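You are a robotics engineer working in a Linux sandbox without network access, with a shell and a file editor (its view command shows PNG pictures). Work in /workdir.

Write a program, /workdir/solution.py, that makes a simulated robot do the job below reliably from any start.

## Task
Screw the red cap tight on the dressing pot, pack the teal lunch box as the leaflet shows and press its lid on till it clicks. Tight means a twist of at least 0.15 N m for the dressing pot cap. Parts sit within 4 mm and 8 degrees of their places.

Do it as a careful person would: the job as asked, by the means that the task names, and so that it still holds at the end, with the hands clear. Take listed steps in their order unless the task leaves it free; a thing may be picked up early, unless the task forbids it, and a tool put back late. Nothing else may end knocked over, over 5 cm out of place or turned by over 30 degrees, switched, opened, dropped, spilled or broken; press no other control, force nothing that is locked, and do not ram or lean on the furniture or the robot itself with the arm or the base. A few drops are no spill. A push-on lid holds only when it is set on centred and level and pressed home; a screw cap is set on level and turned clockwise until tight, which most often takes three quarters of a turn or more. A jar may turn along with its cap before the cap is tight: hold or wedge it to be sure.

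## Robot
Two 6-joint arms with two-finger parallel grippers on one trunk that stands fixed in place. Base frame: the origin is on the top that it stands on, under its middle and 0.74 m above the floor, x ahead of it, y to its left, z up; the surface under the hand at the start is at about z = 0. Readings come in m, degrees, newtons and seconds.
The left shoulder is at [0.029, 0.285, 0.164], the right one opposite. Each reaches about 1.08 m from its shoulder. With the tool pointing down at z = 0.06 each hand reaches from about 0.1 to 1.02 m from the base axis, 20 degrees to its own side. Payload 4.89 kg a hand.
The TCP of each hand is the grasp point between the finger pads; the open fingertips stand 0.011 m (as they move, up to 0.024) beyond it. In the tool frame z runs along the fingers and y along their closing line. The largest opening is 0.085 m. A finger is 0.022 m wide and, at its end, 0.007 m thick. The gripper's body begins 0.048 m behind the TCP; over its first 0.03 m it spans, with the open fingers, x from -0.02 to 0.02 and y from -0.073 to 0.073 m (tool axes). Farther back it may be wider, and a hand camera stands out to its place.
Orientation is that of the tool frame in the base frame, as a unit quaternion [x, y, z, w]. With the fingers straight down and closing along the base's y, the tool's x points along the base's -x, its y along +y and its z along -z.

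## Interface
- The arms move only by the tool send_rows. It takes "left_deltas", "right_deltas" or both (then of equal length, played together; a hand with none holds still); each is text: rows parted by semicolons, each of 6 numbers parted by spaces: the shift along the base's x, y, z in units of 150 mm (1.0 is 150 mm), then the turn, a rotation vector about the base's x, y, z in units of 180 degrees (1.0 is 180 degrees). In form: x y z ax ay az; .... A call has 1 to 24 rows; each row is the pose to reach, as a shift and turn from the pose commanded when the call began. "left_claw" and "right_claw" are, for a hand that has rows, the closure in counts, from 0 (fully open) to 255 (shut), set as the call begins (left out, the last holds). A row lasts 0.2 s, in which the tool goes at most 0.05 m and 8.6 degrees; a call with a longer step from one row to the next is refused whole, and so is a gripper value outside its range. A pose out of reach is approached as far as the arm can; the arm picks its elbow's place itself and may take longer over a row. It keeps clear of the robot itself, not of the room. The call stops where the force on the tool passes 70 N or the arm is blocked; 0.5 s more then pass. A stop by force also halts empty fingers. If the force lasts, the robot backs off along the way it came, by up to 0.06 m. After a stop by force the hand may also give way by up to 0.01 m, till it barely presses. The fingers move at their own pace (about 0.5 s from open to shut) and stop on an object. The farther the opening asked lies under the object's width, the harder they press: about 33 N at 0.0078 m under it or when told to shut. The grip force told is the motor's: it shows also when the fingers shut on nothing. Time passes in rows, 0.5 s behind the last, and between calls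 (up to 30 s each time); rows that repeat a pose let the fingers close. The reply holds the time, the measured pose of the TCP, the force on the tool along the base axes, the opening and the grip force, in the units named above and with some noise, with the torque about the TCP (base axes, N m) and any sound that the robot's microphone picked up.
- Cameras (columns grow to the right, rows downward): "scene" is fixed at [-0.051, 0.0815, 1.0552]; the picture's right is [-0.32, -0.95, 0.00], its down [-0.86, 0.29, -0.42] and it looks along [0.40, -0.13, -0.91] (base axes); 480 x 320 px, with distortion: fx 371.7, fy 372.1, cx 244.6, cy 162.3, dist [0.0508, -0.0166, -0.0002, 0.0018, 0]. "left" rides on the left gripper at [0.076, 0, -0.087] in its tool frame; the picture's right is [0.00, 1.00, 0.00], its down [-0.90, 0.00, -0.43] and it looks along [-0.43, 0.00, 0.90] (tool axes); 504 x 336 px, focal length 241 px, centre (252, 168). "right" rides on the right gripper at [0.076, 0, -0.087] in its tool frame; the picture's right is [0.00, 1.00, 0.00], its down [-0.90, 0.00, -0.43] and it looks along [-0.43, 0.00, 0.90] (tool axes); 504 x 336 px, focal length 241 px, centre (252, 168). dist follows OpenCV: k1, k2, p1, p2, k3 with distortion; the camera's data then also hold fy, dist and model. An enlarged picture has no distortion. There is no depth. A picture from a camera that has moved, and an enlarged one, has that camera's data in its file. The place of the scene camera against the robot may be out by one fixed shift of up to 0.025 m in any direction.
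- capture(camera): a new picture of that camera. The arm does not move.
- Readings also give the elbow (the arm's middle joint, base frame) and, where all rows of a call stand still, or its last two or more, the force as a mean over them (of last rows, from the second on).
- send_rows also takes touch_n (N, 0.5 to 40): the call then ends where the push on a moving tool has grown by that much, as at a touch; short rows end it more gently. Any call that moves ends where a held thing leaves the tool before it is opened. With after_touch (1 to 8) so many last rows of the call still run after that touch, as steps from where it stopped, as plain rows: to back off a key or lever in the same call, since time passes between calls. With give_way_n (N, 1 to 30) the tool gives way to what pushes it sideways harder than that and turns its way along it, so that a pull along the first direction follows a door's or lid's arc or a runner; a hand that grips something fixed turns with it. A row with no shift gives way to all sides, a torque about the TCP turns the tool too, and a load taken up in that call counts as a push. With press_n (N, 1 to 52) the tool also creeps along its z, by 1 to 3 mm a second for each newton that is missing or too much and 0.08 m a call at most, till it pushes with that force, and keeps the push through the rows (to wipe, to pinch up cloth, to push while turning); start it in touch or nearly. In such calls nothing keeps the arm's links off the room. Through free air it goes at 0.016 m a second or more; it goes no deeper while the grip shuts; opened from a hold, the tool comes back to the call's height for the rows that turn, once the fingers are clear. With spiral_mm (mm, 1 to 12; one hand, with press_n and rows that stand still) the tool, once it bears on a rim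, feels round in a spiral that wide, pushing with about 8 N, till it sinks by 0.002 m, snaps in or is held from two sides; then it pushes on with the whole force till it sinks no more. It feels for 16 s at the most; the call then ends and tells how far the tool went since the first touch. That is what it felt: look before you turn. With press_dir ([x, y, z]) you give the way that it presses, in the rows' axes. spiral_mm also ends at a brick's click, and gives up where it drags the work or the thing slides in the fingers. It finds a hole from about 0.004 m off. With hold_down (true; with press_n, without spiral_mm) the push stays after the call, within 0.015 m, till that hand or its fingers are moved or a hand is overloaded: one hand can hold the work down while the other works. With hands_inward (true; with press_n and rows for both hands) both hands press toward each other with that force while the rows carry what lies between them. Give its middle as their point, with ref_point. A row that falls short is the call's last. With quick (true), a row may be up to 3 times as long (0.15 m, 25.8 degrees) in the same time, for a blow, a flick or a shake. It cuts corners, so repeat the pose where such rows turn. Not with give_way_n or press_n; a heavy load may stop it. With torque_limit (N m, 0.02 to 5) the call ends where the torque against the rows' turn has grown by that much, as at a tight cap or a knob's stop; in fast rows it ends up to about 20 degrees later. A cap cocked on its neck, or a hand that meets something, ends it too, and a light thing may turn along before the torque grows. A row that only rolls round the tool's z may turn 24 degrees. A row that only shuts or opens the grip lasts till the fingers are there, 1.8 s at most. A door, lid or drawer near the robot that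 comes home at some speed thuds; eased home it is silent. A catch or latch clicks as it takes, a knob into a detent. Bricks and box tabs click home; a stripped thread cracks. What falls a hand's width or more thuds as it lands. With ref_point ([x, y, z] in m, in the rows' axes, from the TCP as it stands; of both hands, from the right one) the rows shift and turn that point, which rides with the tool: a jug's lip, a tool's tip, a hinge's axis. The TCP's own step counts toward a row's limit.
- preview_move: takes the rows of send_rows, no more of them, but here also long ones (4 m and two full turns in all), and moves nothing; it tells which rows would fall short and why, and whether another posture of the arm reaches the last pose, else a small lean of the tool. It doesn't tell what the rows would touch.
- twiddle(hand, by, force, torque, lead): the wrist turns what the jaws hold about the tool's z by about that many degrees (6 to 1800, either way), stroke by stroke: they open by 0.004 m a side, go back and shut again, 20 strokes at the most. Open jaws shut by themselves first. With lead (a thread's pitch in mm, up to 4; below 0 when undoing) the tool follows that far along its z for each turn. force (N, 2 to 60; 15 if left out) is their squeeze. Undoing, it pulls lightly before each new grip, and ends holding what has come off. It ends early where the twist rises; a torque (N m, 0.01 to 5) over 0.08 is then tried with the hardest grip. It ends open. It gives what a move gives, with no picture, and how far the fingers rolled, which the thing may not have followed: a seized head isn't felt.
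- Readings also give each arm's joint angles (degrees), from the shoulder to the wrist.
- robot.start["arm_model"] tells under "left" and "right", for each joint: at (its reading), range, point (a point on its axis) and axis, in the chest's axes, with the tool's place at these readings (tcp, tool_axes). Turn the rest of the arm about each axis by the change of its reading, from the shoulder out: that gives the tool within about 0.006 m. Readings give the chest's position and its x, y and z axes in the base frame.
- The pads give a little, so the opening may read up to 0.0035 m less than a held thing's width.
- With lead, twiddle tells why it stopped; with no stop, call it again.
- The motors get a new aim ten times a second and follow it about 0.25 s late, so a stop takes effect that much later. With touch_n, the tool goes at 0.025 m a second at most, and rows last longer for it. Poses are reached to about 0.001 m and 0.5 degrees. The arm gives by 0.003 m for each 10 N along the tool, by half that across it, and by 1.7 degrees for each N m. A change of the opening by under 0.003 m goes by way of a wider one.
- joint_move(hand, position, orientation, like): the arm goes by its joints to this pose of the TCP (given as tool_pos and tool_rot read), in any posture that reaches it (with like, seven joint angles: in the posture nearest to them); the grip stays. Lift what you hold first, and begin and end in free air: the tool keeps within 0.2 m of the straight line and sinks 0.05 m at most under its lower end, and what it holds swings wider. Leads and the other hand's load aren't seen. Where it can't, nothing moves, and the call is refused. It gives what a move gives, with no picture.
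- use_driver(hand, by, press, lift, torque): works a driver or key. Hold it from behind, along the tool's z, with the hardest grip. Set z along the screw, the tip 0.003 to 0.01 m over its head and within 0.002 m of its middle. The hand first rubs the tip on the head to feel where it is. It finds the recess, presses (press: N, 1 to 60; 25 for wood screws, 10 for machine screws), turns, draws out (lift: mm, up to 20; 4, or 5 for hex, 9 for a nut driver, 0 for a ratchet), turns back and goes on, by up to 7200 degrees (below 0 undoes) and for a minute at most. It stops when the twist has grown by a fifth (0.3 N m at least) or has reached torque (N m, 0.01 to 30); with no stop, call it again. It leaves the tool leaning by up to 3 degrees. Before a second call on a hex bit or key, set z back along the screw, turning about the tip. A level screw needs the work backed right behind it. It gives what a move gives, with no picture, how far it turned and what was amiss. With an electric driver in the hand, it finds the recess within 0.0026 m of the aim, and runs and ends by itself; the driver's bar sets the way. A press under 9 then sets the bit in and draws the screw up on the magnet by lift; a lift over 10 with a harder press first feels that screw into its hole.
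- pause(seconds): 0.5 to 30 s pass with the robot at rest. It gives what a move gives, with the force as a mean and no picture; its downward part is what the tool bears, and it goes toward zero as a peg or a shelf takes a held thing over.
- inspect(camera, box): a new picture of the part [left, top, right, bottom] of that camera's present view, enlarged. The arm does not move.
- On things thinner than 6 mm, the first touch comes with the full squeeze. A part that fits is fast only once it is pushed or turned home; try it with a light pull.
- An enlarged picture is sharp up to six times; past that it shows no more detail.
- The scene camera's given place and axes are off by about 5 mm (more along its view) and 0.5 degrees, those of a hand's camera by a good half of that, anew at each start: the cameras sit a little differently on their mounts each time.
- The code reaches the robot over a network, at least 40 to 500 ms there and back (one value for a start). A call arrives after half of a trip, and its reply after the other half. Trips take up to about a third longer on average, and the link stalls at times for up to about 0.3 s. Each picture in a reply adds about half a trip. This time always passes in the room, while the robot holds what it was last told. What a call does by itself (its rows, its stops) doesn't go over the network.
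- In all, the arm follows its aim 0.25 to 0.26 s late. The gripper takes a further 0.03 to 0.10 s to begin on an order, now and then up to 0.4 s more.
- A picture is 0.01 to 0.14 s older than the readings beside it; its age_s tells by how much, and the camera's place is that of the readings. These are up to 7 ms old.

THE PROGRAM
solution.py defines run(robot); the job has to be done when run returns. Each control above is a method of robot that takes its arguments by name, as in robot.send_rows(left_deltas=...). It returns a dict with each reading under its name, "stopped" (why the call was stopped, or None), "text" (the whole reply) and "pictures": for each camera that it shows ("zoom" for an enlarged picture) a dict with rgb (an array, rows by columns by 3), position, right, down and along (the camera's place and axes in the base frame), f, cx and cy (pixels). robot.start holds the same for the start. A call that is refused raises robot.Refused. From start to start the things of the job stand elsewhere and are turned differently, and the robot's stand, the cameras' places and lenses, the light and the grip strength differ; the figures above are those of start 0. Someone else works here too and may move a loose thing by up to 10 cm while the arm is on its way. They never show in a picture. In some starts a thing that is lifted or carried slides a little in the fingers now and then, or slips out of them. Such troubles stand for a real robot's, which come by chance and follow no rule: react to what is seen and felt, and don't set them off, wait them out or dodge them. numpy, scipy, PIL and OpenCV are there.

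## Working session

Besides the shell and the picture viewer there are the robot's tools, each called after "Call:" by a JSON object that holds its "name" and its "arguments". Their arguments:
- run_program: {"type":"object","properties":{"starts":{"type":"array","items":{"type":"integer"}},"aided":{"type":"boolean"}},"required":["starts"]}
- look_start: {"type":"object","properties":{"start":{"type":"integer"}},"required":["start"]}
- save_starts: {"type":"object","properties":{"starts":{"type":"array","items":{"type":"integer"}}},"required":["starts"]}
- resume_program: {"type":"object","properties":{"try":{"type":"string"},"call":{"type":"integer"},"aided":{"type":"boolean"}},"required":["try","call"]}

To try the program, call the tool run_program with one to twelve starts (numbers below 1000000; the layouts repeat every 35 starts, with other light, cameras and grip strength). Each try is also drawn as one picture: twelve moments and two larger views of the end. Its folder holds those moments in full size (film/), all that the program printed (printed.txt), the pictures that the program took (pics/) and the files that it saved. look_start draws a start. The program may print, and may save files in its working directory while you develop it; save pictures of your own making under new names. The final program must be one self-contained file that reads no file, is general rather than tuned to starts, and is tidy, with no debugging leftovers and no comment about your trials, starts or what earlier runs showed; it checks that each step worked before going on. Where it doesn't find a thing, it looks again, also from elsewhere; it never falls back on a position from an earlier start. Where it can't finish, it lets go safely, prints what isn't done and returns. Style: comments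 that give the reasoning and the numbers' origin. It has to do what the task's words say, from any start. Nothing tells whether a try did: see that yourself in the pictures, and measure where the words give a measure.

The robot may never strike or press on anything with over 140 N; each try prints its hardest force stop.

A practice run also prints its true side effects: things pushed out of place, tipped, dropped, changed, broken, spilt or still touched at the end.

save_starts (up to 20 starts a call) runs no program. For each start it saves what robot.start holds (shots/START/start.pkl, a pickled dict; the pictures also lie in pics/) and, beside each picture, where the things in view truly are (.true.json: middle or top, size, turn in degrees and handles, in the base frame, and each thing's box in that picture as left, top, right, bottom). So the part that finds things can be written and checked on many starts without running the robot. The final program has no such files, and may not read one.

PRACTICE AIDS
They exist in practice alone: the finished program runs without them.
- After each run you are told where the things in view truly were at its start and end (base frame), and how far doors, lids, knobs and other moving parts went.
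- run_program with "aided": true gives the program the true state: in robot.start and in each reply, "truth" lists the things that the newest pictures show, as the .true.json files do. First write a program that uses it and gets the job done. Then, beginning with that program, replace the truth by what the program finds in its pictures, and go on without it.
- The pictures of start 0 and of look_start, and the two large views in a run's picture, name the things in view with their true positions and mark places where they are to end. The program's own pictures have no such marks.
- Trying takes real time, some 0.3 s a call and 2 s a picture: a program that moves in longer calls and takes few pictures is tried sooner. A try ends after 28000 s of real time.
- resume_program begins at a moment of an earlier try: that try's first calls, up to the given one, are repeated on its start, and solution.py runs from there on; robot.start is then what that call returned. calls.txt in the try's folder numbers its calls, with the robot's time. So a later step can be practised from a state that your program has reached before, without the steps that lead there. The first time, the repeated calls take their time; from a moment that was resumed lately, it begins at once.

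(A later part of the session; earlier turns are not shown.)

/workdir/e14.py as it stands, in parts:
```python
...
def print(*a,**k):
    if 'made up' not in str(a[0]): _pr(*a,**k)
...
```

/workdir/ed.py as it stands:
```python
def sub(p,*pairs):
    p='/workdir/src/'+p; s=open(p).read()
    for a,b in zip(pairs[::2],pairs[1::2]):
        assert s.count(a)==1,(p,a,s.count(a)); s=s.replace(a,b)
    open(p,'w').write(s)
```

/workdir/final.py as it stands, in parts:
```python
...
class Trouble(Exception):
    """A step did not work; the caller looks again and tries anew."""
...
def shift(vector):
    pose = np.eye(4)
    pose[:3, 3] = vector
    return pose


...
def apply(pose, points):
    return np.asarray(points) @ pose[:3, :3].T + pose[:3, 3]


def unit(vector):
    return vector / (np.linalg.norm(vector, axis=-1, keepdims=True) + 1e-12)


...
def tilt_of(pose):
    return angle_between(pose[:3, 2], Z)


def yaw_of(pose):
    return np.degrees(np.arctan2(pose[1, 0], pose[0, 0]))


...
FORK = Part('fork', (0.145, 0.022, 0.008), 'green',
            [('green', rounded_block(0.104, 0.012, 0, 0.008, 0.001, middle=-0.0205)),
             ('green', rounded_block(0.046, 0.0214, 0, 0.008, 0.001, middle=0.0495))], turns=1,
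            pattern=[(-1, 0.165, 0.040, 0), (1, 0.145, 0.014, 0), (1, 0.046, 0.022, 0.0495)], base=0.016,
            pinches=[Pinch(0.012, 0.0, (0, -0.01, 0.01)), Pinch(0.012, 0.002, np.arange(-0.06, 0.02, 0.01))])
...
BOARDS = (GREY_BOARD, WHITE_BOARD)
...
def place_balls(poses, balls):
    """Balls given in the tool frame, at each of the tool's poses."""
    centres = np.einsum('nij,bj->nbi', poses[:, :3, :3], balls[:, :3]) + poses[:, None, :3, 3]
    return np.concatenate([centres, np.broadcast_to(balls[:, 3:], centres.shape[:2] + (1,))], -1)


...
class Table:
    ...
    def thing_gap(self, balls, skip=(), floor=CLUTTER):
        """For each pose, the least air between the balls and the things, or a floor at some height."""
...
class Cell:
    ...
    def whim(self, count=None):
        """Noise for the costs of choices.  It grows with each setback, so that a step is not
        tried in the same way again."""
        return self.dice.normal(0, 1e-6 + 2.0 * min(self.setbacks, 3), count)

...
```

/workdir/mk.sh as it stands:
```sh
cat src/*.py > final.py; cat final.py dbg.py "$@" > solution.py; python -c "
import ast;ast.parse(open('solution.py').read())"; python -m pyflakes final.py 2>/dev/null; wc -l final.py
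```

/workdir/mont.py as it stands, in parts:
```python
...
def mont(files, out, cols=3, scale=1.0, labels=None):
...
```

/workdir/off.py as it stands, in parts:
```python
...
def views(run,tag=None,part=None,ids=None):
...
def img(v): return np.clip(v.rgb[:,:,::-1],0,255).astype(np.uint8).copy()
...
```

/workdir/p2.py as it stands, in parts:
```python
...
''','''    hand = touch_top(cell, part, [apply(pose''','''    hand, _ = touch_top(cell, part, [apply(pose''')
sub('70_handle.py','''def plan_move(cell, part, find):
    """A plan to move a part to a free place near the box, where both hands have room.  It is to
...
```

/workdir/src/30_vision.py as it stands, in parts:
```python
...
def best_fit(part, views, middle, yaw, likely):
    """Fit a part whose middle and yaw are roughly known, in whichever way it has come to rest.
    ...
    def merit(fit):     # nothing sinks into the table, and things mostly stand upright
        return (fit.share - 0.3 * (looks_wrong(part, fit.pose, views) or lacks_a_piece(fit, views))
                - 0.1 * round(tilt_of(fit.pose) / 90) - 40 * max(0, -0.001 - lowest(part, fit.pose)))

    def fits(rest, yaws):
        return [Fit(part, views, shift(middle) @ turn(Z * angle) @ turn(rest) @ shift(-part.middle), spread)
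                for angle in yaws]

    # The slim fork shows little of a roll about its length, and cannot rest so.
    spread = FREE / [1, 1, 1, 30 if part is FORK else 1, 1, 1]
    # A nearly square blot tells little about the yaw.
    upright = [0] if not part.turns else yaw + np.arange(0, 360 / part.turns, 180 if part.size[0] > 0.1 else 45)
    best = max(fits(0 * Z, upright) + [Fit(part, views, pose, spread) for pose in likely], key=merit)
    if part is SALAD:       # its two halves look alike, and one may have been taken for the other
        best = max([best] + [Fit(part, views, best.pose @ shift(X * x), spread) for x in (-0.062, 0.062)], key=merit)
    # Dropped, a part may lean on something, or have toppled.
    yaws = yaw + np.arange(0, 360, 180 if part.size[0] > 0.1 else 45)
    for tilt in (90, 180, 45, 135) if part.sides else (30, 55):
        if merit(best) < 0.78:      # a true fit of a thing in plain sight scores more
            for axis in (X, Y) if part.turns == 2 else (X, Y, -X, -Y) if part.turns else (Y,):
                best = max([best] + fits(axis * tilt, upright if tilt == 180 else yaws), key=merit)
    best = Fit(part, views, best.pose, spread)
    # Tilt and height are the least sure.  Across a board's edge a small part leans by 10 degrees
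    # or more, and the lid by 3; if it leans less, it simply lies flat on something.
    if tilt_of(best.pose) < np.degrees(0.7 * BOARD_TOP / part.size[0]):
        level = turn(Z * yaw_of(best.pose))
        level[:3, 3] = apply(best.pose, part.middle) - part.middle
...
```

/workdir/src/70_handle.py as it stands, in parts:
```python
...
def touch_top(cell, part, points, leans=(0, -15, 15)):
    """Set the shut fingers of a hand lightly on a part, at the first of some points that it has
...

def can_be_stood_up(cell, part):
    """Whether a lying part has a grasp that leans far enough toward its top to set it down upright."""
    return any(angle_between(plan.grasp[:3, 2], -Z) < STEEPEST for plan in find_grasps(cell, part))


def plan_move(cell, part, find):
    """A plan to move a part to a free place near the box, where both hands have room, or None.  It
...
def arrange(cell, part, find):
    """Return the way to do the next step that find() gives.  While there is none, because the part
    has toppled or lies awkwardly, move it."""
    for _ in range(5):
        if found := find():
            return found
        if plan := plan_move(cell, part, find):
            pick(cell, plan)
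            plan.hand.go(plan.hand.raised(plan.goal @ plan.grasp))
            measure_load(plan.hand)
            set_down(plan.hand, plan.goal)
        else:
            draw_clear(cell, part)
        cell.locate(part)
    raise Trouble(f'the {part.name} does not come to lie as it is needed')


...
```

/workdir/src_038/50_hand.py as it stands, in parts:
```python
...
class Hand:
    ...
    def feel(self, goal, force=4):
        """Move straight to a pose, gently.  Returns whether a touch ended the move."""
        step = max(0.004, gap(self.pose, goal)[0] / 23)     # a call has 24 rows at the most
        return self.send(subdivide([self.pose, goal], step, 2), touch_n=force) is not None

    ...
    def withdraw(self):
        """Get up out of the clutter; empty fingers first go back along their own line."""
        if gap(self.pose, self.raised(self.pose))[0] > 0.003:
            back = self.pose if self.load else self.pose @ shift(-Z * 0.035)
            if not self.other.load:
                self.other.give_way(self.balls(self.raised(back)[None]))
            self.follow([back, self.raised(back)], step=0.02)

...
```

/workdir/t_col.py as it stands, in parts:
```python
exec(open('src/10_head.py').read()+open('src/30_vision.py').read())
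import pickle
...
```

```bash
cd /workdir; cat mkres.py; echo ------; cat e_res.py | cut -c1-400; echo -----; sed -n 545,560p runs/040_start232/calls.txt | cut -c1-200; cat e14.py; ls runs/040_start232 | head
```

```text
# mkres.py RUN CALL FIRSTSTEP [packed names]  -> e_res.py: sets the state from the run's views and goes on with the job
import sys,pickle,numpy as np
run,call,first=sys.argv[1],int(sys.argv[2]),int(sys.argv[3])
D=pickle.load(open(f'runs/{run}/views.pkl','rb')); V=[v for v in D['views'] if v['call']<=call]; v=V[-1]
gains={s:[w['gains'] for w in V if w['side']==s][-1].tolist() for s in('left','right')}
boards={n:v['truth'][t] for n,t in (('grey board','grey lunch box board'),('white board','white lunch box board'))}
open('e_res.py','w').write(f'''
def _resume(robot):
    cell=Cell(robot); P={{p.name:p for p in (BOX,ICE,SALAD,POT,CAP,CAPPED_POT,CHICKPEAS,FORK,LID,LEAFLET,*BOARDS)}}
    cell.table.poses={{P[k]:np.array(t) for k,t in { {k:t.tolist() for k,t in v['things'].items()} }.items()}}
    for k,(c,yaw) in { {k:(t['centre'],t['yaw']) for k,t in boards.items()} }.items(): cell.table.poses[P[k]]=shift([c[0],c[1],0])@turn(Z*(yaw+90))
    for s,m in { {s:m.tolist() for s,m in D['mounts'].items()} }.items(): cell.hands[s].mount=np.array(m); cell.hands[s].gains=np.array({gains}[s],np.float32)
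    steps = [('find the parts', Cell.explore), ('screw the cap tight', cap_pot)]
    steps += [(f'pack the {{part.name}}', pack, part) for part in CONTENTS]
    steps += [('check the packing', check_packing), ('press the lid on', close_box)]
    cell.cap_is_tight={first}>1; cell.table.packed=set(CONTENTS[:max(0,{first}-2)]); steps=steps[{first}:]
    while steps and persist(cell, *steps[0][1:]): steps.pop(0)
    print('left',steps)
_run=_resume
''')
------

def _resume(robot):
    cell=Cell(robot); P={p.name:p for p in (BOX,ICE,SALAD,POT,CAP,CAPPED_POT,CHICKPEAS,FORK,LID,LEAFLET,*BOARDS)}
    cell.table.poses={P[k]:np.array(t) for k,t in {'leaflet': [[0.838670567945424, 0.0, 0.5446390350150271, 0.5125], [0.0, 1.0, 0.0, -0.065], [-0.5446390350150271, 0.0, 0.838670567945424, 0.0], [0.0, 0.0, 0.0, 1.0]], 'lid': [[0.14495618761142437, -0.9894380747035967, 2.1528402329085417e-08, 0.40370610045903044], [0.9894380747035967, 0.14495618761142395, -2.2531976625793207e-08, -0.3309214783410665
    for k,(c,yaw) in {'grey board': ([0.356, -0.365, 0.004], -90.0), 'white board': ([0.256, 0.168, 0.008], -91.0)}.items(): cell.table.poses[P[k]]=shift([c[0],c[1],0])@turn(Z*(yaw+90))
    for s,m in {'right': [[0.9999978864579933, 0.0012214658021879924, -0.0016538140286115534, -0.0010587342308645898], [-0.0012228028444658777, 0.9999989261942637, -0.0008076902400237771, -5.6044561995109054e-05], [0.0016528256867296331, 0.0008097108214348657, 0.999998306266383, 0.0011827366460826732], [0.0, 0.0, 0.0, 1.0]], 'left': [[0.9999985820605539, -0.00027974419028040516, 0.0016606083433094
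    steps = [('find the parts', Cell.explore), ('screw the cap tight', cap_pot)]
    steps += [(f'pack the {part.name}', pack, part) for part in CONTENTS]
    steps += [('check the packing', check_packing), ('press the lid on', close_box)]
    cell.cap_is_tight=5>1; cell.table.packed=set(CONTENTS[:max(0,5-2)]); steps=steps[5:]
    while steps and persist(cell, *steps[0][1:]): steps.pop(0)
    print('left',steps)
_run=_resume
-----
545 791.0 s send_rows
546 794.2 s send_rows
547 797.4 s send_rows
548 797.5 s capture
549 797.6 s capture
550 801.5 s send_rows
551 802.5 s send_rows
552 805.6 s send_rows
553 805.6 s capture
554 806.5 s inspect
555 808.4 s send_rows
556 810.4 s send_rows
557 810.5 s capture
558 810.8 s inspect
559 813.9 s send_rows
560 814.0 s capture


# ---- experiment: two made-up setbacks before each step, so that the survey runs at every stage
_pe=persist
def persist(cell,step,*a):
    def st(cell,*a):
        if cell.setbacks<2 and step not in(Cell.explore,): raise Trouble('made up')
        step(cell,*a)
    return _pe(cell,st,*a)
_pr=print
def print(*a,**k):
    if 'made up' not in str(a[0]): _pr(*a,**k)
_wrap(Cell,'survey',before=lambda c:'')
calls.txt
film
film.png
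log.txt
pics
printed.txt
solution.py
views.pkl
```

```bash
cd /workdir; export OMP_NUM_THREADS=1 OPENBLAS_NUM_THREADS=1; cat > t_fe.py <<'E'
from off import *
V=views('040_start232',ids=[242,244,246,248,255,257])
print([(v.id,v.tag,v.part,v.focal) for v in V], V[0].truth['lunch fork'])
mont([img(v) for v in V],3)
E
python t_fe.py; cat mont.py
```

```text
[(241, 'examine', 'fork', 376.4), (243, 'examine', 'fork', 590.7), (245, 'examine', 'fork', 589.3), (247, 'examine', 'fork', 582.2), (254, 'examine', 'fork', 595.0), (256, 'examine', 'fork', 572.6)] {'name': 'lunch fork', 'centre': [0.335, -0.117, 0.01], 'size': [0.145, 0.022, 0.008], 'yaw': 167.0, 'tilt': 90, 'foot_top_z': [-0.005, 0.024]}
import sys, cv2, numpy as np
def mont(files, out, cols=3, scale=1.0, labels=None):
    ims=[cv2.imread(f) if isinstance(f,str) else f for f in files]
    h=max(i.shape[0] for i in ims); w=max(i.shape[1] for i in ims)
    rows=(len(ims)+cols-1)//cols
    M=np.zeros((rows*h,cols*w,3),np.uint8)
    for k,i in enumerate(ims):
        i=i.copy()
        if labels: cv2.putText(i,str(labels[k]),(4,16),0,0.55,(0,255,255),2)
        M[k//cols*h:k//cols*h+i.shape[0],k%cols*w:k%cols*w+i.shape[1]]=i
    if scale!=1: M=cv2.resize(M,None,fx=scale,fy=scale,interpolation=cv2.INTER_AREA if scale<1 else cv2.INTER_CUBIC)
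    cv2.imwrite(out,M)
if __name__=='__main__':
    mont(sys.argv[3:],sys.argv[1],int(sys.argv[2]),labels=[f.split('/')[-1][:-4] for f in sys.argv[3:]])Traceback (most recent call last):
  File "/workdir/t_fe.py", line 4, in <module>
    mont([img(v) for v in V],3)
    ~~~~^^^^^^^^^^^^^^^^^^^^^^^
  File "/workdir/mont.py", line 12, in mont
    cv2.imwrite(out,M)
    ~~~~~~~~~~~^^^^^^^
cv2.error: OpenCV(4.12.0) :-1: error: (-5:Bad argument) in function 'imwrite'
> Overload resolution failed:
>  - Expected 'filename' to be a str or path-like object
>  - Expected 'filename' to be a str or path-like object
```

```bash
cd /workdir; export OMP_NUM_THREADS=1 OPENBLAS_NUM_THREADS=1; sed -i "s/for v in V\],3)/for v in V],'v\/m.png',3)/" t_fe.py; python t_fe.py; grep -n "pick fork" -B3 -A12 runs/040_start232/log.txt | tail -22 | cut -c1-220; cat src/50_hand.py | sed -n 1,140p
```

```text
[(241, 'examine', 'fork', 376.4), (243, 'examine', 'fork', 590.7), (245, 'examine', 'fork', 589.3), (247, 'examine', 'fork', 582.2), (254, 'examine', 'fork', 595.0), (256, 'examine', 'fork', 572.6)] {'name': 'lunch fork', 'centre': [0.335, -0.117, 0.01], 'size': [0.145, 0.022, 0.008], 'yaw': 167.0, 'tilt': 90, 'foot_top_z': [-0.005, 0.024]}
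124-[564 p244 t817] examine fork at [ 332. -112.   17.] err [-3.   4.7  7.1] tilt 54.7/90 dyaw -0.8 sh [0.35 0.58] n [124 163] doubt 1.0
125-[570 p248 t825] examine fork at [ 334. -116.    9.] err [-0.8  1.2 -1.2] tilt 30.2/90 dyaw -3.2 sh [0.28 0.5 ] n [175 174] doubt 0.4
126-[570 p248 t825] overview 
127-[586 p257 t846] examine fork at [ 334. -120.   12.] err [-0.7 -2.8  2. ] tilt 7.2/90 dyaw 4.8 sh [0.23 0.65] n [185 184] doubt 0.3
128-[592 p261 t854] examine fork at [ 336. -112.    4.] err [ 0.6  5.1 -6. ] tilt 0.0/90 dyaw -3.1 sh [0.23 0.51] n [127 162] doubt 0.6
--
297-[1626 p887 t2246] touch_top right lean 0 high 4.2
298-[1627 p887 t2246]      r {'press_n': 5, 'press_dir': [0, 0, -1]} [392.7 -64.5  24. ] j6 -140.5 F [-0.6, -0.9, 3.9] T [-0.03, -0.01, 0.01] 0.0  []
299-[1635 p891 t2259] examine fork at [ 385. -110.    4.] err [ 0.2 -0.1 -0. ] tilt 0.0/0 dyaw 0.2 sh [0.9  0.95] n [124 172] doubt 0.5
300:[1635 p891 t2259] pick fork right cost 25.5 lean 15 open 0.020 tool yaw -13 goal [0.167 0.025 0.067]
301-[1640 p892 t2271] feel False off [-0.1 -0.1 -0.1] [-0.  -0.  -0.1] last fit fork at [ 385. -110.    4.] err [ 0.4 -0.4 -0. ] tilt 0.0/0 dyaw 0.1 sh [0.81] n [132] doubt 0.6
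302-[1642 p892 t2274] pick grip 0.0119 29.9
303-[1644 p893 t2277] in hand fork at [168.  25.  96.] err [0.1 0.7 3.7] tilt 0.1/0 dyaw 0.0 moved [ 0.2 -0.2 -4.2] [-0.   0.2 -0.3] sh [0.73] [107]
304-[1645 p894 t2277] sight_box at [218.  16.  33.] err [ 0.3 -0.9 -0. ] tilt 0.0/0 dyaw -0.3
305-[1647 p894 t2279] feel False off [0.1 0.3 0.6] [ 0.3 -0.3 -0.1]
306-[1647 p894 t2279] release fork [ 0.4 -0.2 25.6]
307-[1655 p896 t2292] look_into_box fork at [168.  23.  50.] err [-0.1 -0.2 -0. ] tilt 0.0/0 dyaw 0.2 sh [0.98 0.62] n [101  88] doubt 0.6 misfit [1.7 0.4]
308-[1660 p896 t2304] feel True off [-0.4  0.1  7.6] [-0.1  0.1 -0.2]
309-[1660 p896 t2304] touch_top right lean 0 high -0.4
310-[1662 p896 t2306] survey 
311-[1668 p900 t2312] examine lid at [ 400. -341.   24.] err [-0.5  0.4 -0.5] tilt 3.3/4 dyaw -0.3 sh [0.96 0.8 ] n [164 178] doubt 0.5
312-[1674 p904 t2319] examine lunch box at [218.  16.  33.] err [-0.  -0.6 -0. ] tilt 0.0/0 dyaw 179.6 sh [0.98 0.93] n [89 88] doubt 1.3
# ---------------------------------------------------------------------------------------------
# Moving a hand

ROW_STEP, ROW_TURN = 0.04, 7.5      # a row may go 0.05 m and 8.6 degrees; this leaves a reserve
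# The robot refuses poses nearer to its own links than about this (found with preview_move).
SELF_MARGIN, MAST_MARGIN = 0.034, 0.014
ARM_MARGIN = 0.04                   # air to the other arm
WAY_MARGIN = 0.02                   # air to the things on the table while travelling


def subdivide(poses, step, angle):
    """Poses along straight legs through the given ones, at most a step and an angle apart."""
    result = []
    for start, end in zip(poses, poses[1:]):
        distance, rotation = gap(start, end)
        count = max(1, int(np.ceil(max(distance / step, rotation / angle))))
        result += [blend(start, end, (k + 1) / count) for k in range(count)]
    return np.array(result)


class Hand:
    """One arm with its gripper and camera."""

    def __init__(self, cell, side):
        self.cell, self.side = cell, side
        self.foot = ARM_FOOT * MIRROR[side]
        self.mount = np.eye(4)      # how the camera sits differently from its stated place
        self.gains = None           # the camera's colour balance
        self.load = None            # the part in the fingers ...
        self.load_pose = None       # ... its pose in the tool frame ...
        self.grip = None            # ... and the opening that it was taken with

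    def read(self, name):
        return np.array(self.cell.reading[f'{self.side}_{name}'], float)

    @property
    def pose(self):
        pose = shift(self.read('tool_pos'))
        pose[:3, :3] = Rotation.from_quat(self.read('tool_rot')).as_matrix()
        return pose

    @property
    def opening(self):
        return float(self.read('opening'))

    @property
    def other(self):
        return self.cell.hands['left' if self.side == 'right' else 'right']

    # -- room to move

    def tool_balls(self):
        balls = gripper_balls(self.opening)
        if self.load is not None:
            carried = place_balls(self.load_pose[None], self.load.balls)[0]
            balls = np.vstack([balls, carried])
        return balls

    def balls(self, poses, bare=False):
        _, _, upper, lower = solve_arm(self.side, poses)
        tool = gripper_balls(self.opening) if bare else self.tool_balls()
        return np.concatenate([upper, lower, place_balls(poses, tool)], 1)

    def air(self, poses, opening=None, skip=(), floor=CLUTTER):
        """For each pose: the air left over against the robot and the room, and the air to the
        table and its things.  The other arm's moving links are not counted: it can give way.
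        With an opening given, the hand counts as empty."""
        _, in_reach, upper, lower = solve_arm(self.side, poses)
        tool = place_balls(poses, self.tool_balls() if opening is None else gripper_balls(opening))
        outer = np.concatenate([lower, tool], 1)
        whole = np.concatenate([upper, outer], 1)
        own = np.minimum(ball_gap(outer, np.vstack([arm_foot_balls(side) for side in MIRROR])),
                         ball_gap(outer[:, 12:], upper[:, :13]))
        near = np.minimum(ball_gap(whole, MAST), ball_gap(tool, lower[:, :8]) - 0.01)
        body = np.min([own - SELF_MARGIN, near - MAST_MARGIN, self.cell.table.furniture_gap(whole)], 0)
        outer[..., 3] += 0.007 * (outer[..., 3] > 0.04)     # flanges stand out from the gripper's body and the wrist
        return np.where(in_reach, body, -1.0), self.cell.table.thing_gap(outer, skip, floor)

    def describe(self, pose):
        """A pose as (bearing from the arm's foot, distance from it, height, yaw, lean x, lean y).
        Blending these swings the hand round its foot and keeps what it holds as level as it is."""
        offset = pose[:3, 3] - self.foot
        upright = pose @ turn(Y * 180)
        yaw = np.degrees(np.arctan2(upright[1, 0] - upright[0, 1], upright[0, 0] + upright[1, 1]))
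        lean = turn_between(np.eye(4), turn(-Z * yaw) @ upright)
        return np.array([np.degrees(np.arctan2(offset[1], offset[0])), np.hypot(*offset[:2]),
                         offset[2], yaw, lean[0], lean[1]])

    def compose(self, values):
        """The poses for an array of descriptions."""
        bearing, distance, height, yaw, lean_x, lean_y = np.transpose(values)
        poses = np.tile(np.eye(4), (len(values), 1, 1))
        poses[:, :3, :3] = (Rotation.from_rotvec(np.outer(yaw, Z), degrees=True)
                            * Rotation.from_rotvec(np.outer(lean_x, X) + np.outer(lean_y, Y), degrees=True)).as_matrix()
        poses[:, :3, 3] = self.foot + np.column_stack([distance * np.cos(np.radians(bearing)),
                                                       distance * np.sin(np.radians(bearing)), height])
        return poses @ turn(Y * 180)

    def way_through(self, stops):
        """Poses a row apart that lead through some described stops."""
        values = []
        for a, b in zip(stops, stops[1:]):
            coarse = self.compose(np.linspace(a, b, 9))
            steps = np.array([gap(p, q) for p, q in zip(coarse, coarse[1:])]) / [ROW_STEP, ROW_TURN]
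            values += list(np.linspace(a, b, 1 + int(np.ceil(8 * steps.max() - 1e-3)))[1:])
        return self.compose(values or stops[-1:])

    def routes(self, goal, other_stays=False):
        """Clear ways to the goal, the plainest first.  The other arm counts only if it stays."""
        ends = np.array([self.pose, goal])
        first, last = self.describe(ends[0]), self.describe(ends[1])
        # Of the two ways round, the tool has to turn the one that keeps the last joint in range.
        joints = solve_arm(self.side, ends)[0]
        expected = MIRROR[self.side][1] * ((joints[1, 0] - joints[0, 0]) - (joints[1, 5] - joints[0, 5]))
        last[3] += 360 * np.round((first[3] + expected - last[3]) / 360)
        other = self.other.balls(self.other.pose[None])

        def least_air(poses):
            arm = ball_gap(self.balls(poses), other).min() if other_stays else np.inf
            return np.append(np.min(self.air(poses), 1), arm)

        # A way may be as tight as its own ends are.
        needed = np.minimum(least_air(ends), [0, WAY_MARGIN, ARM_MARGIN]) - 0.002

        def changed(values, distance=None, height=None):
            values = values.copy()
            values[1] = values[1] if distance is None else distance
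            values[2] = values[2] if height is None else max(values[2], height)
            return values

        def plain_stops():
            for height, distance in itertools.product((None, 0.16, 0.22, 0.30, 0.40), (None, 0.42, 0.32, 0.52)):
                middle = []
                if distance is not None:
                    swung = changed(last, distance, height)
                    swung[3:] = first[3:] + [last[0] - first[0], 0, 0]
                    middle = [changed(first, distance, height), (swung + changed(last, distance, height)) / 2,
                              changed(last, distance, height)]
                yield [first, changed(first, None, height), *middle, changed(last, None, height), last]
```

View /workdir/v/m.png

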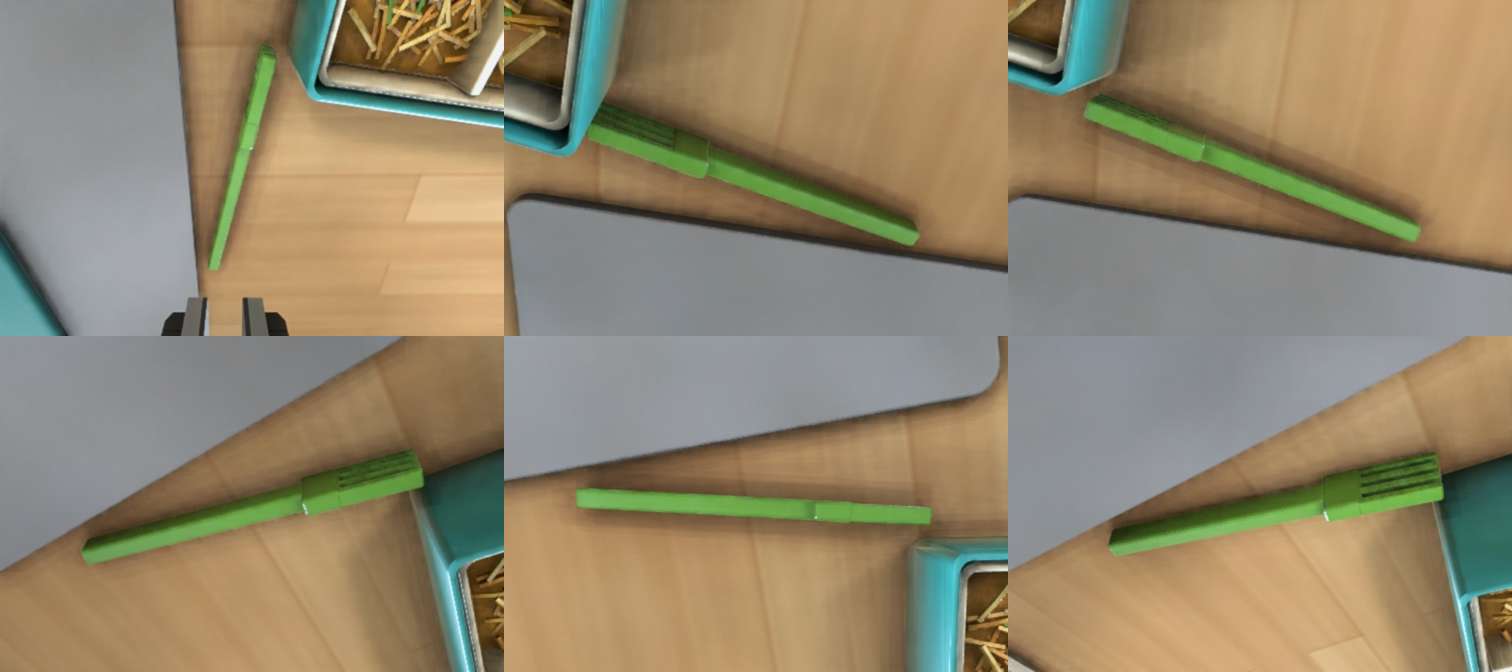

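```bash
cd /workdir; export OMP_NUM_THREADS=1 OPENBLAS_NUM_THREADS=1; cp -r src src_040; python - <<'E'
from ed import sub
sub('30_vision.py',"""    # The slim fork shows little of a roll about its length, and cannot rest so.
""","""    # The slim fork shows little of a roll about its length; it rests either flat or on its edge.
""",
"""    for tilt in (90, 180, 45, 135) if part.sides else (30, 55):
""","""    for tilt in (90, 180, 45, 135) if part.sides else (90, 30, 55) if part is FORK else (30, 55):
""")
sub('70_handle.py',"""def can_be_stood_up(cell, part):""",'''def lay_fork_flat(cell):
    """A dropped fork may stand on its edge.  Draw the top of its head to the side with more room;
    it topples once the top has moved by the fork's thickness."""
    table, pose = cell.table, cell.table.poses[FORK]
    top = apply(pose, FORK.middle + X * 0.036) + Z * FORK.size[1] / 2
    moves = np.outer([-2, 2], unit(pose[:3, 2] * [1, 1, 0])) * FORK.size[2]
    fallen = place_balls(np.array([shift(move) for move in moves]) @ pose, FORK.balls)
    move = moves[np.argmax(table.thing_gap(fallen, (FORK, *BOARDS), -1) + cell.whim(2) / 3000)]
    hand, height = touch_top(cell, FORK, [top, top + move], (0, -15, 15, -30, 30))
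    if abs(height) > 0.005:
        raise Trouble('the fingertips find no hold on the fork')
    hand.feel(shift(move) @ hand.pose, 12)
    hand.withdraw()


def can_be_stood_up(cell, part):''',
"""        if plan := plan_move(cell, part, find):
""","""        if part is FORK and abs(cell.table.poses[FORK][2, 1]) > 0.9:
            lay_fork_flat(cell)
        elif plan := plan_move(cell, part, find):
""")
E
cat > t_fe.py <<'E'
from off import *
V=[v for v in views('040_start232',tag='examine',part=FORK) if v.focal>250]
for a,b in list(zip(V[::2],V[1::2]))[:34]:
    t=a.truth['lunch fork']; t0=time.time()
    last=a.things.get(FORK); mid=np.array(t['centre'])+[0.002,-0.002,0.003]
    f=best_fit(FORK,[a,b],mid,t['yaw']+182,[shift(mid-apply(last,FORK.middle))@last])
    print(a.id,t['tilt'],((apply(f.pose,FORK.middle)-t['centre'])*1000).round(1),round(tilt_of(f.pose)),round(yaw_of(f.pose)-t['yaw']),f.shares.round(2),(f.doubt[:3].max()*1000).round(1),round(time.time()-t0,1))
E
python t_fe.py; sed -n 140,330p src/50_hand.py
```

```text
27 0 [-0.2  0.1 -0. ] 0 0 [0.99 0.83] 0.3 0.7
55 0 [-0.2  0.2 -0. ] 0 0 [0.84 0.99] 0.3 0.6
97 0 [-0.1  0.5 -0. ] 0 0 [0.89 0.96] 0.4 0.3
130 0 [-0.3  0.2 -0. ] 0 0 [0.9  0.83] 0.3 0.3
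168 0 [-0.   0.2 -0. ] 0 0 [0.86 0.98] 0.3 0.3
197 0 [-0.   0.2 -0. ] 0 0 [0.9  0.73] 0.3 0.3
222 0 [-0.1  0.2 -0. ] 0 0 [0.96 0.92] 0.4 0.2
230 0 [-0.2  0.3 -0. ] 0 0 [0.75 0.99] 0.3 0.3
241 90 [-0.2 -0.3 -1.1] 91 0 [0.54 1.  ] 0.5 1.5
245 90 [-0.5  0.3 -0.7] 90 0 [0.62 0.99] 0.3 1.7
254 90 [-0.6  0.1 -0.9] 89 0 [0.96 0.85] 0.3 0.7
258 90 [-0.6  0.  -0.4] 89 0 [0.75 0.81] 0.4 2.8
262 90 [-0.8  0.6 -0.6] 90 0 [0.99 0.59] 0.5 1.7
266 90 [-0.6  0.3 -0.9] 90 0 [0.76 0.9 ] 0.4 1.8
270 90 [-0.7  0.4 -1.1] 90 0 [0.66 0.92] 0.5 1.5
274 90 [-0.6  0.7 -1.6] 89 0 [1.   0.52] 0.5 1.5
283 90 [-0.5  0.5 -0.9] 89 0 [1.   0.61] 0.3 1.6
287 90 [-0.4  0.2 -1. ] 90 0 [0.59 0.94] 0.6 1.3
291 90 [-0.4  0.7 -1.9] 91 0 [0.98 0.52] 0.5 1.7
295 90 [-0.4  0.8 -1.7] 91 0 [0.53 1.  ] 0.4 1.7
299 90 [-0.9  0.  -0.9] 90 0 [0.86 0.88] 0.5 1.7
303 90 [-0.7  0.2 -0.8] 90 0 [0.76 0.87] 0.7 2.3
311 90 [-0.8  0.4 -0.9] 89 0 [0.99 0.69] 0.4 0.9
315 90 [-0.7  0.6 -1.8] 90 0 [0.66 0.95] 0.4 1.6
324 90 [-0.5  0.1 -1.1] 90 0 [0.69 0.93] 0.4 1.8
328 90 [-0.4 -0.2 -1.2] 90 0 [0.9  0.62] 0.6 1.5
332 90 [-0.5  0.3 -1.1] 89 0 [1.   0.82] 0.5 0.6
336 90 [-0.7 -0.2 -1. ] 91 0 [0.53 0.99] 0.4 1.5
340 90 [-0.7  0.  -0.1] 90 0 [0.93 0.91] 0.4 0.6
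344 90 [-0.5  0.2 -0.9] 90 0 [0.98 0.74] 0.3 1.7
353 90 [-0.8  0.2 -0.4] 90 0 [0.69 0.92] 0.4 2.0
357 90 [-0.4  0.1 -0.8] 90 0 [0.99 0.9 ] 0.4 0.7
361 90 [-0.2  0.1 -0.4] 89 0 [0.95 0.94] 0.3 0.9
365 90 [-0.9 -0.2 -0.5] 89 0 [0.99 0.97] 0.4 0.8

        def escapes(end):
            """Random roomy stops that can be reached straight from an end of the way."""
            for _ in range(60):
                stop = changed(end, *self.cell.dice.uniform([0.28, 0.1], [0.55, 0.5]))
                stop[[0, 3]] += self.cell.dice.normal(0, [15, 35])
                stop[4:] *= self.cell.dice.uniform(0, 1) ** 2
                if (least_air(self.way_through([end, stop])) >= needed).all():
                    yield stop

        roundabout = ([first, a, b, last] for a, b in zip(escapes(first), escapes(last)))
        for stops in itertools.chain(plain_stops(), roundabout):
            way = self.way_through(stops)
            if (least_air(way) >= needed).all():
                yield way

    def clear_of(self, balls):
        return ball_gap(self.balls(self.pose[None]), balls.reshape(-1, 4))[0] > ARM_MARGIN

    def give_way(self, wanted):
        """Leave the room that the given balls fill.  Returns whether that could be done."""
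        wanted = wanted.reshape(-1, 4)
        if self.clear_of(wanted):
            return True
        inward = MIRROR[self.side][1]
        parks = self.compose([[bearing * inward, distance, height, (bearing - 20) * inward, 0, 0]
                              for bearing in range(-60, 121, 20) for distance in (0.28, 0.4)
                              for height in (0.25, 0.4, 0.6)])
        body, things = self.air(parks)
        air = np.array([ball_gap(balls[None], wanted)[0] for balls in self.balls(parks)])
        good = (body > 0) & (things > WAY_MARGIN) & (air > ARM_MARGIN)
        good &= [self.other.clear_of(balls) for balls in self.balls(parks)]
        cost = np.array([gap(self.pose, park)[0] for park in parks]) - 4 * np.minimum(air, 0.12)
        for park in parks[good][np.argsort(cost[good])[:5]]:
            for way in self.routes(park, other_stays=True):
                self.follow(way)
                return True
        return False

    # -- motion

    def send(self, rows, closure=None, **options):
        """One call of send_rows through the given poses.  The rows count from the commanded pose,
        which differs from the read one by a nearly steady 1 to 3 mm; counting them from the read
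        pose cancels that."""
        start = self.pose
        text = ';'.join(' '.join(f'{v:.5f}' for v in np.append((row[:3, 3] - start[:3, 3]) / 0.15,
                                                             turn_between(start, row) / 180))
                        for row in rows)
        if closure is not None:
            options[f'{self.side}_claw'] = int(closure)
        try:
            self.cell.reading = self.cell.robot.send_rows(**{f'{self.side}_deltas': text}, **options)
        except self.cell.robot.Refused as refusal:
            raise Trouble(f'a move was refused: {refusal}') from None
        self.cell.sounds += re.findall(r'heard: (.*)', self.cell.reading['text'])
        for hand in (self, self.other):
            if hand.load and hand.opening < hand.grip / 2:
                part = hand.let_go()
                self.cell.table.let_fall(part)
                raise Trouble(f'the {part.name} slipped out of the fingers')
        return self.cell.reading['stopped']

    def take(self, part, pose):
        """Note that the fingers hold the part that lay at a pose; they have centred it."""
        self.load, self.load_pose = part, inverse(self.pose) @ pose
        self.load_pose[1, 3] -= apply(self.load_pose, part.middle)[1]
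        self.cell.table.poses.pop(part, None)

    def let_go(self):
        """Note that the load is no longer held.  Returns it."""
        part, self.load = self.load, None
        self.cell.table.poses[part] = self.pose @ self.load_pose
        return part

    def follow(self, way, step=ROW_STEP, angle=ROW_TURN):
        """Move through free air along the given poses, and check that the hand got there."""
        rows = subdivide([self.pose] + list(way), step * 1.1, angle * 1.1)
        for piece in np.array_split(rows, int(np.ceil(len(rows) / 21))):   # under half a turn a call
            start = self.pose
            stopped = self.send(piece)
            if stopped or gap(self.pose, piece[-1])[0] > 0.01:
                # Three rows back the way it came, so that the arm is off whatever it met.
                reached = np.argmin([np.dot(gap(self.pose, row), [1 / step, 1 / angle]) for row in piece])
                self.send(subdivide([self.pose] + [start, *piece[:reached]][:-4:-1], step, angle))
                raise NoWay(f'the {self.side} hand did not get through: {stopped or "it fell short"}')

    def go(self, goal, then=(), other_stays=False):
        """Travel to a pose.  The other arm first clears the way, and the poses that follow it."""
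        for second_try in (False, True):
            if second_try:      # the arms may stand in each other's way: this one steps back by 0.1 m
                self.give_way(self.other.balls(self.other.pose[None]) + [0, 0, 0, 0.1])
            for way in itertools.islice(self.routes(goal, other_stays), 3):
                wanted = self.balls(np.array(list(way[::-2]) + list(then)))
                if self.other.clear_of(wanted) if other_stays else self.other.give_way(wanted):
                    return self.follow(way)
        raise NoWay(f'there is no clear way for the {self.side} hand')

    def settle(self, goal):
        """Get exactly to a pose nearby.  Each move ends about half a millimetre off at random, so
        damped corrections are made till one lands well."""
        for share in (1, 1, 0.7, 0.7, 0.7, 0.7, 0.7):
            if (np.abs(goal - self.pose)[:3, 3] < [0.0004, 0.0004, 0.0008]).all() and gap(self.pose, goal)[1] < 0.6:
                break
            self.follow([blend(self.pose, goal, share)])

    def feel(self, goal, force=4):
        """Move straight to a pose, gently.  Returns whether a touch ended the move."""
        step = max(0.004, gap(self.pose, goal)[0] / 23)     # a call has 24 rows at the most
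        return self.send(subdivide([self.pose, goal], step, 2), touch_n=force) is not None

    def ease(self, force):
        """End a push.  It has left the arm's aim 0.3 mm deeper for each newton than the tool is."""
        self.send([self.pose @ shift(-Z * 0.0003 * force)])

    def raised(self, pose):
        """The pose, lifted if need be so that the hand and its load are clear above the clutter."""
        balls = place_balls(pose[None], self.tool_balls())[0]
        return shift(Z * max(0, CLUTTER + WAY_MARGIN + 0.002 - (balls[:, 2] - balls[:, 3]).min())) @ pose

    def withdraw(self):
        """Get up out of the clutter; empty fingers first go back along their own line."""
        if gap(self.pose, self.raised(self.pose))[0] > 0.003:
            back = self.pose if self.load else self.pose @ shift(-Z * 0.035)
            if not self.other.load:
                self.other.give_way(self.balls(self.raised(back)[None]))
            self.follow([back, self.raised(back)], step=0.02)

    def set_opening(self, opening):
        self.send([self.pose], closure=np.clip(round(255 * (1 - opening / FULL_OPENING)), 0, 255))

    def grasp(self, width):
        """Shut the fingers and check that they hold something of the given width."""
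        self.set_opening(0)
        self.grip = self.opening        # the pads give, so it may read up to 3.5 mm less
        if not max(width - 0.005, width / 2) < self.grip < width + 0.004:
            raise Trouble(f'the fingers shut to {self.grip * 1000:.0f} mm instead of {width * 1000:.0f} mm')

    # -- pictures

    def picture(self, points=None):
        """A new picture of this hand's camera, enlarged round the given points if there are any."""
        if points is not None:
            pixels = View(self).project(points)
            low, high = pixels.min(0), pixels.max(0)
            # The enlargement keeps the 3:2 shape, and shows nothing more beyond six times.
            half = max(1.1 * (high - low)[0] / 2 + 6, 1.5 * (1.1 * (high - low)[1] / 2 + 6), 42)
            if half < 230:
                half = np.array([half, half / 1.5])
                middle = np.clip((low + high) / 2, half, PICTURE_SIZE - half)
                box = [int(round(v)) for v in np.append(middle - half, middle + half)]
                return View(self, self.cell.robot.inspect(camera=self.side, box=box)['pictures']['zoom'])
        return View(self, self.cell.robot.capture(camera=self.side)['pictures'][self.side])

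    def viewpoints(self, point, distance, skip=()):
        """Clear poses from which the camera sees the point above the fingers, with the direction
        from the point to the camera for each."""
        poses = []
        for yaw, lean in itertools.product(range(0, 360, 20), (13, 0, -15, -30)):
            pose = pointing_down([0, 0, 0], yaw, lean)
            pose[:3, 3] = point - apply(pose, CAMERA[:3, 3] + distance * SIGHT)
            poses.append(pose)
        poses = np.array(poses)
        body, things = self.air(poses)
        cameras = (poses @ CAMERA)[:, :3, 3]
        sight = chain(point + (cameras - point) * 0.1, point + (cameras - point) * 0.7, 0.02, 8)
        fixed = np.vstack([MAST, arm_foot_balls('left'), arm_foot_balls('right')])
        free = np.minimum(ball_gap(sight, solve_arm(self.side, poses)[2]), ball_gap(sight, fixed))
        good = (body > 0.005) & (things > WAY_MARGIN) & (free > 0)
        hidden = self.cell.table.thing_gap(sight, skip, -1) < 0
        if (good & ~hidden).sum() >= 6:
            good &= ~hidden
        return poses[good], unit(cameras - point)[good]

    def effort(self, pose):
        """About how many rows the way to a pose takes."""
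        joints = solve_arm(self.side, np.array([self.pose, pose]))[0]
        return max(gap(self.pose, pose)[0] / ROW_STEP, np.abs(joints[1] - joints[0]).max() / ROW_TURN)

    def look_from(self, pose, point):
        """Go to a viewpoint, with the other arm out of the line of sight too."""
        self.go(pose)
        self.other.give_way(chain(point, (pose @ CAMERA)[:3, 3], 0.03, 8))
```

```bash
cd /workdir; python mkres.py 040_start232 558 6 && sh mk.sh e_res.py
```

```text
2217 final.py
```

Call:
{"name": "resume_program", "arguments": {"try": "040_start232", "call": 556, "aided": true}}

```text
start 232: the program ran to its end; ended at 1722 s after 577 calls; force stops 4, the hardest at 70 N; side effects: none; picture: runs/041_start232/film.png
truly, at the start (base frame, m): teal lunch box middle [0.219, 0.016, 0.033], turned 81.0 degrees; salad tub middle [0.389, 0.057, 0.02], turned 14.0 degrees; chickpea tub middle [0.164, -0.181, 0.028], turned -21.0 degrees; dressing pot middle [0.228, -0.448, 0.028], turned -39.0 degrees; lunch fork middle [0.332, 0.25, 0.02], turned -90.0 degrees; dressing pot cap middle [0.237, -0.361, 0.015], turned 7.0 degrees; lunch box lid middle [0.4, -0.341, 0.025], turned -174.0 degrees; lunch box leaflet middle [0.62, -0.004, 0.133], turned -91.0 degrees; grey lunch box board middle [0.356, -0.265, 0.004], turned -90.0 degrees; white lunch box board middle [0.356, 0.25, 0.008], turned -90.0 degrees
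truly, at the end (base frame, m): teal lunch box middle [0.217, 0.017, 0.033], turned 81.0 degrees; salad tub middle [0.228, -0.016, 0.04], turned 82.0 degrees; chickpea tub middle [0.268, 0.078, 0.032], turned 81.0 degrees; lunch fork middle [0.167, 0.025, 0.05], turned 82.0 degrees; dressing pot cap middle [0.216, 0.085, 0.058], turned -73.0 degrees; lunch box lid middle [0.217, 0.017, 0.074], turned 82.0 degrees; grey lunch box board middle [0.357, -0.274, 0.004], turned -89.0 degrees; lunch box leaflet middle [0.62, -0.004, 0.133], turned -91.0 degrees; white lunch box board middle [0.356, 0.25, 0.008], turned -90.0 degrees
Setback: the fork does not come to lie as it is needed.
Setback: the fork does not come to lie as it is needed.
Setback: the fork does not come to lie as it is needed.
Setback: the fork does not come to lie as it is needed.
Setback: the fork does not come to lie as it is needed.
Setback: the fork does not come to lie as it is needed.
left []
real 978 cpu 125 calls 577 pics 211
```

```bash
cd /workdir; cat runs/041_start232/log.txt | cut -c1-190 | head -40; grep -n -v -E "examine fork|touch_top|feel " runs/041_start232/log.txt | cut -c1-330
```

```text
[  6 p  4 t816] examine fork at [ 334. -117.   10.] err [-1.1 -0.1 -0.4] tilt 90.8/90 dyaw 0.4 sh [0.5 1. ] n [120 167] doubt 0.7
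[  9 p  4 t826] feel True off [ 1.  -1.4  7.3] [ 0.3  0.1 -0.1]
[  9 p  4 t826] touch_top right lean 0 high -0.7
[ 10 p  4 t827] feel False off [-0.1  0.7  0.3] [0. 0. 0.]
[ 17 p  8 t834] examine fork at [ 337. -123.    9.] err [-0.1 -0.1 -0.7] tilt 90.8/90 dyaw 0.4 sh [0.99 0.53] n [180 112] doubt 0.4
[ 20 p  8 t843] feel True off [0.3 0.1 7.6] [ 0.   0.  -0.3]
[ 20 p  8 t843] touch_top right lean 0 high -0.4
[ 21 p  8 t844] feel False off [-0.6 -1.6  0.4] [ 0.1 -0.1 -0. ]
[ 28 p 12 t851] examine fork at [ 337. -128.    9.] err [ 0.1  0.2 -1.5] tilt 90.6/90 dyaw 0.2 sh [0.59 0.99] n [113 173] doubt 0.4
[ 31 p 12 t860] feel True off [-1.  -0.4  8.4] [ 0.1 -0.1 -0.3]
[ 31 p 12 t860] touch_top right lean 0 high 0.4
[ 32 p 12 t861] feel False off [0.5 0.8 0.8] [0.1 0.1 0. ]
[ 39 p 16 t868] examine fork at [ 341. -135.    9.] err [-0.  -0.1 -1.2] tilt 90.6/90 dyaw -0.2 sh [0.99 0.53] n [177 123] doubt 0.3
[ 42 p 16 t878] feel True off [-0.3  0.3  8.1] [-0.1  0.1  0.2]
[ 42 p 16 t878] touch_top right lean 0 high 0.0
[ 43 p 16 t879] feel False off [ 0.1 -1.1  0.1] [ 0.2 -0.  -0.5]
[ 51 p 20 t886] examine fork at [ 344. -139.    9.] err [ 0.3 -0.3 -1. ] tilt 91.2/90 dyaw 0.0 sh [0.88 0.95] n [111 179] doubt 0.3
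[ 54 p 20 t894] feel True off [0.1 0.9 7.8] [ 0.2 -0.   0.3]
[ 54 p 20 t894] touch_top right lean 0 high -0.3
[ 55 p 20 t896] feel False off [ 0.3 -1.5  0.7] [ 0.2 -0.  -0.1]
[ 62 p 24 t900] examine fork at [ 347. -141.    9.] err [ 0.2 -0.3 -0.9] tilt 92.4/90 dyaw -0.6 sh [0.59 0.96] n [172 178] doubt 0.3
[ 62 p 24 t900] PRINT Setback: the fork does not come to lie as it is needed.
[ 71 p 28 t915] examine lunch box at [219.  17.  33.] err [ 0.6  0.3 -0. ] tilt 0.0/0 dyaw 179.5 sh [0.81 0.88] n [81 90] doubt 0.5
[ 77 p 32 t922] examine fork at [ 348. -141.    9.] err [ 0.7  0.2 -1.3] tilt 90.1/90 dyaw 0.3 sh [0.76 0.71] n [141 138] doubt 0.4
[ 81 p 32 t934] feel True off [ 1.5 -1.6  8.2] [-0.2 -0.1  0.2]
[ 81 p 32 t934] touch_top left lean 0 high 0.1
[ 82 p 32 t936] feel False off [-0.5 -0.3 -0.9] [ 0.1 -0.1  0. ]
[ 90 p 36 t949] examine fork at [ 349. -140.    9.] err [-1.  -0.3 -1.2] tilt 90.9/90 dyaw -0.2 sh [0.78 0.99] n [121 172] doubt 0.4
[ 94 p 36 t960] feel True off [1.7 0.1 8.4] [-0.4 -0.2 -0.1]
[ 94 p 36 t960] touch_top left lean 0 high 0.3
[ 95 p 36 t961] feel False off [ 0.3  0.8 -0.4] [ 0.1 -0.   0.1]
[103 p 40 t970] examine fork at [ 352. -141.    9.] err [ 0.3  0.2 -1. ] tilt 91.0/90 dyaw 0.0 sh [0.88 0.82] n [138 137] doubt 0.4
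[106 p 40 t982] feel True off [ 1.3 -0.4  7.9] [ 0.2  0.1 -0.3]
[106 p 40 t982] touch_top right lean 0 high -0.2
[107 p 40 t983] feel False off [-0.   0.9  0.2] [-0.3 -0.1 -0. ]
[114 p 44 t991] examine fork at [ 356. -143.    9.] err [ 0.3  0.1 -1.3] tilt 91.3/90 dyaw 0.5 sh [0.99 0.62] n [165 121] doubt 0.4
[117 p 44 t1001] feel True off [-0.7 -0.1  8.2] [ 0.1 -0.  -0.1]
[117 p 44 t1001] touch_top right lean 0 high 0.1
[118 p 44 t1002] feel False off [ 0.3 -0.3  0.2] [ 0.1 -0.1 -0. ]
[125 p 48 t1009] examine fork at [ 359. -142.    9.] err [-0.5  0.6 -1.5] tilt 89.6/90 dyaw 0.4 sh [0.58 0.68] n [122 177] doubt 0.4
22:[ 62 p 24 t900] PRINT Setback: the fork does not come to lie as it is needed.
23:[ 71 p 28 t915] examine lunch box at [219.  17.  33.] err [ 0.6  0.3 -0. ] tilt 0.0/0 dyaw 179.5 sh [0.81 0.88] n [81 90] doubt 0.5
45:[136 p 52 t1024] PRINT Setback: the fork does not come to lie as it is needed.
46:[144 p 56 t1034] examine lid at [ 401. -344.   24.] err [-0.5  0.5 -1. ] tilt 3.3/4 dyaw 0.2 sh [0.99 0.68] n [185 159] doubt 0.5
49:[165 p 68 t1060] examine lunch box at [218.  17.  33.] err [0.2 0.1 0. ] tilt 0.0/0 dyaw 179.6 sh [0.99 0.89] n [ 77 111] doubt 0.6
71:[229 p 92 t1159] PRINT Setback: the fork does not come to lie as it is needed.
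72:[239 p 96 t1172] examine lunch box at [218.  16.  33.] err [-0.  -0.6 -0. ] tilt 0.0/0 dyaw -0.4 sh [0.93 0.95] n [185 114] doubt 0.5
94:[307 p120 t1287] PRINT Setback: the fork does not come to lie as it is needed.
95:[317 p124 t1302] examine lunch box at [218.  17.  33.] err [ 0.2 -0.  -0. ] tilt 0.0/0 dyaw 179.6 sh [0.86 0.98] n [ 80 123] doubt 0.5
117:[386 p148 t1421] PRINT Setback: the fork does not come to lie as it is needed.
118:[394 p152 t1432] examine lid at [ 401. -349.   24.] err [-0.2  0.8 -0.7] tilt 3.3/4 dyaw -0.4 sh [0.74 0.96] n [156 161] doubt 0.6
120:[408 p160 t1450] examine lunch box at [218.  17.  33.] err [-0.2  0.5 -0. ] tilt 0.0/0 dyaw -0.6 sh [0.79 0.97] n [186 118] doubt 0.7
142:[476 p184 t1557] PRINT Setback: the fork does not come to lie as it is needed.
143:[485 p188 t1568] examine lunch box at [218.  17.  33.] err [-0.2 -0.  -0. ] tilt 0.0/0 dyaw 179.6 sh [0.94 0.92] n [ 80 105] doubt 0.5
149:[503 p196 t1596] pick fork right cost 28.0 lean 15 open 0.026 tool yaw -177 goal [0.167 0.025 0.067]
151:[516 p197 t1615] pick grip 0.0119 29.4
152:[519 p198 t1620] in hand fork at [165.  24.  91.] err [0.3 0.5 1. ] tilt 0.2/0 dyaw 0.5 moved [ 0.2 -0.  -0.6] [-0.1  0.   0.3] sh [0.94] [65]
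153:[520 p199 t1620] sight_box at [218.  17.  33.] err [ 0.5 -0.2 -0. ] tilt 0.0/0 dyaw -0.3
155:[527 p199 t1626] release fork [-0.4  0.3 21.1]
156:[535 p201 t1640] look_into_box fork at [167.  24.  50.] err [ 0.3  1.  -0. ] tilt 0.0/0 dyaw -0.2 sh [0.94 0.81] n [118  74] doubt 0.6 misfit [0.5 0.4]
159:[546 p203 t1658] look_into_box salad tub at [228. -16.  40.] err [-0.3  0.6 -0.3] tilt 0.5/0 dyaw -0.4 sh [0.89 0.82] n [96 92] doubt 1.0 misfit [0.3 0.5] | capped dressing pot at [217.  84.  33.] err [-0.1  0.   0.7] tilt 0.3/0 dyaw 0.0 sh [1.   0.83] n [54 29] doubt 1.9 misfit [0.9 0.3] | chickpea tub at [268.  76.  29.] e
160:[552 p207 t1666] examine lid at [ 401. -350.   24.] err [-0.1  0.3 -0.9] tilt 4.1/4 dyaw -0.7 sh [0.95 0.84] n [152 178] doubt 0.6
161:[552 p207 t1666] pick lid right cost 25.2 lean 0 open 0.040 tool yaw -174 goal [0.218 0.017 0.056]
163:[560 p208 t1679] pick grip 0.0159 29.9
164:[563 p209 t1687] in hand lid at [218.  16. 107.] err [-0.2  0.3  0.3] tilt 0.5/0 dyaw 0.0 moved [-0.1  0.1 -0.5] [-0.1  0.1  0.1] sh [0.71, 0.74, 0.74, 0.73, 0.74, 0.71] [96]
166:[566 p209 t1689]      r {'press_n': 10, 'spiral_mm': 4} [217.   17.6  98.7] j6 -27.2 F [0.9, -4.2, 9.0] T [-0.07, 0.01, 0.13] 0.0159  []
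167:[567 p209 t1707]      r {'press_n': 15} [217.1  17.7  98.6] j6 -27.8 F [0.0, -2.7, 13.8] T [-0.11, 0.06, -0.07] 0.0159  []
168:[568 p209 t1708]      r {'press_n': 25} [217.2  17.3  97.6] j6 -27.9 F [-0.7, -3.7, 23.5] T [-0.18, 0.11, -0.05] 0.0159  ['heard: snap']
169:[569 p209 t1710]      r {'press_n': 35} [217.2  18.   95.2] j6 -28.0 F [-1.2, -6.5, 30.5] T [-0.1, 0.08, 0.0] 0.0159  []
170:[570 p209 t1713] release lid [ 0.9  1.3 -2.5]
171:[577 p211 t1722] look_into_box lid at [217.  17.  73.] err [ 0.2  0.4 -0.7] tilt 0.3/0 dyaw -0.5 sh [0.94 0.99] n [153 187] doubt 0.5 misfit [1.1 0.3]
172:[577 p211 t1722] PRINT left []
```

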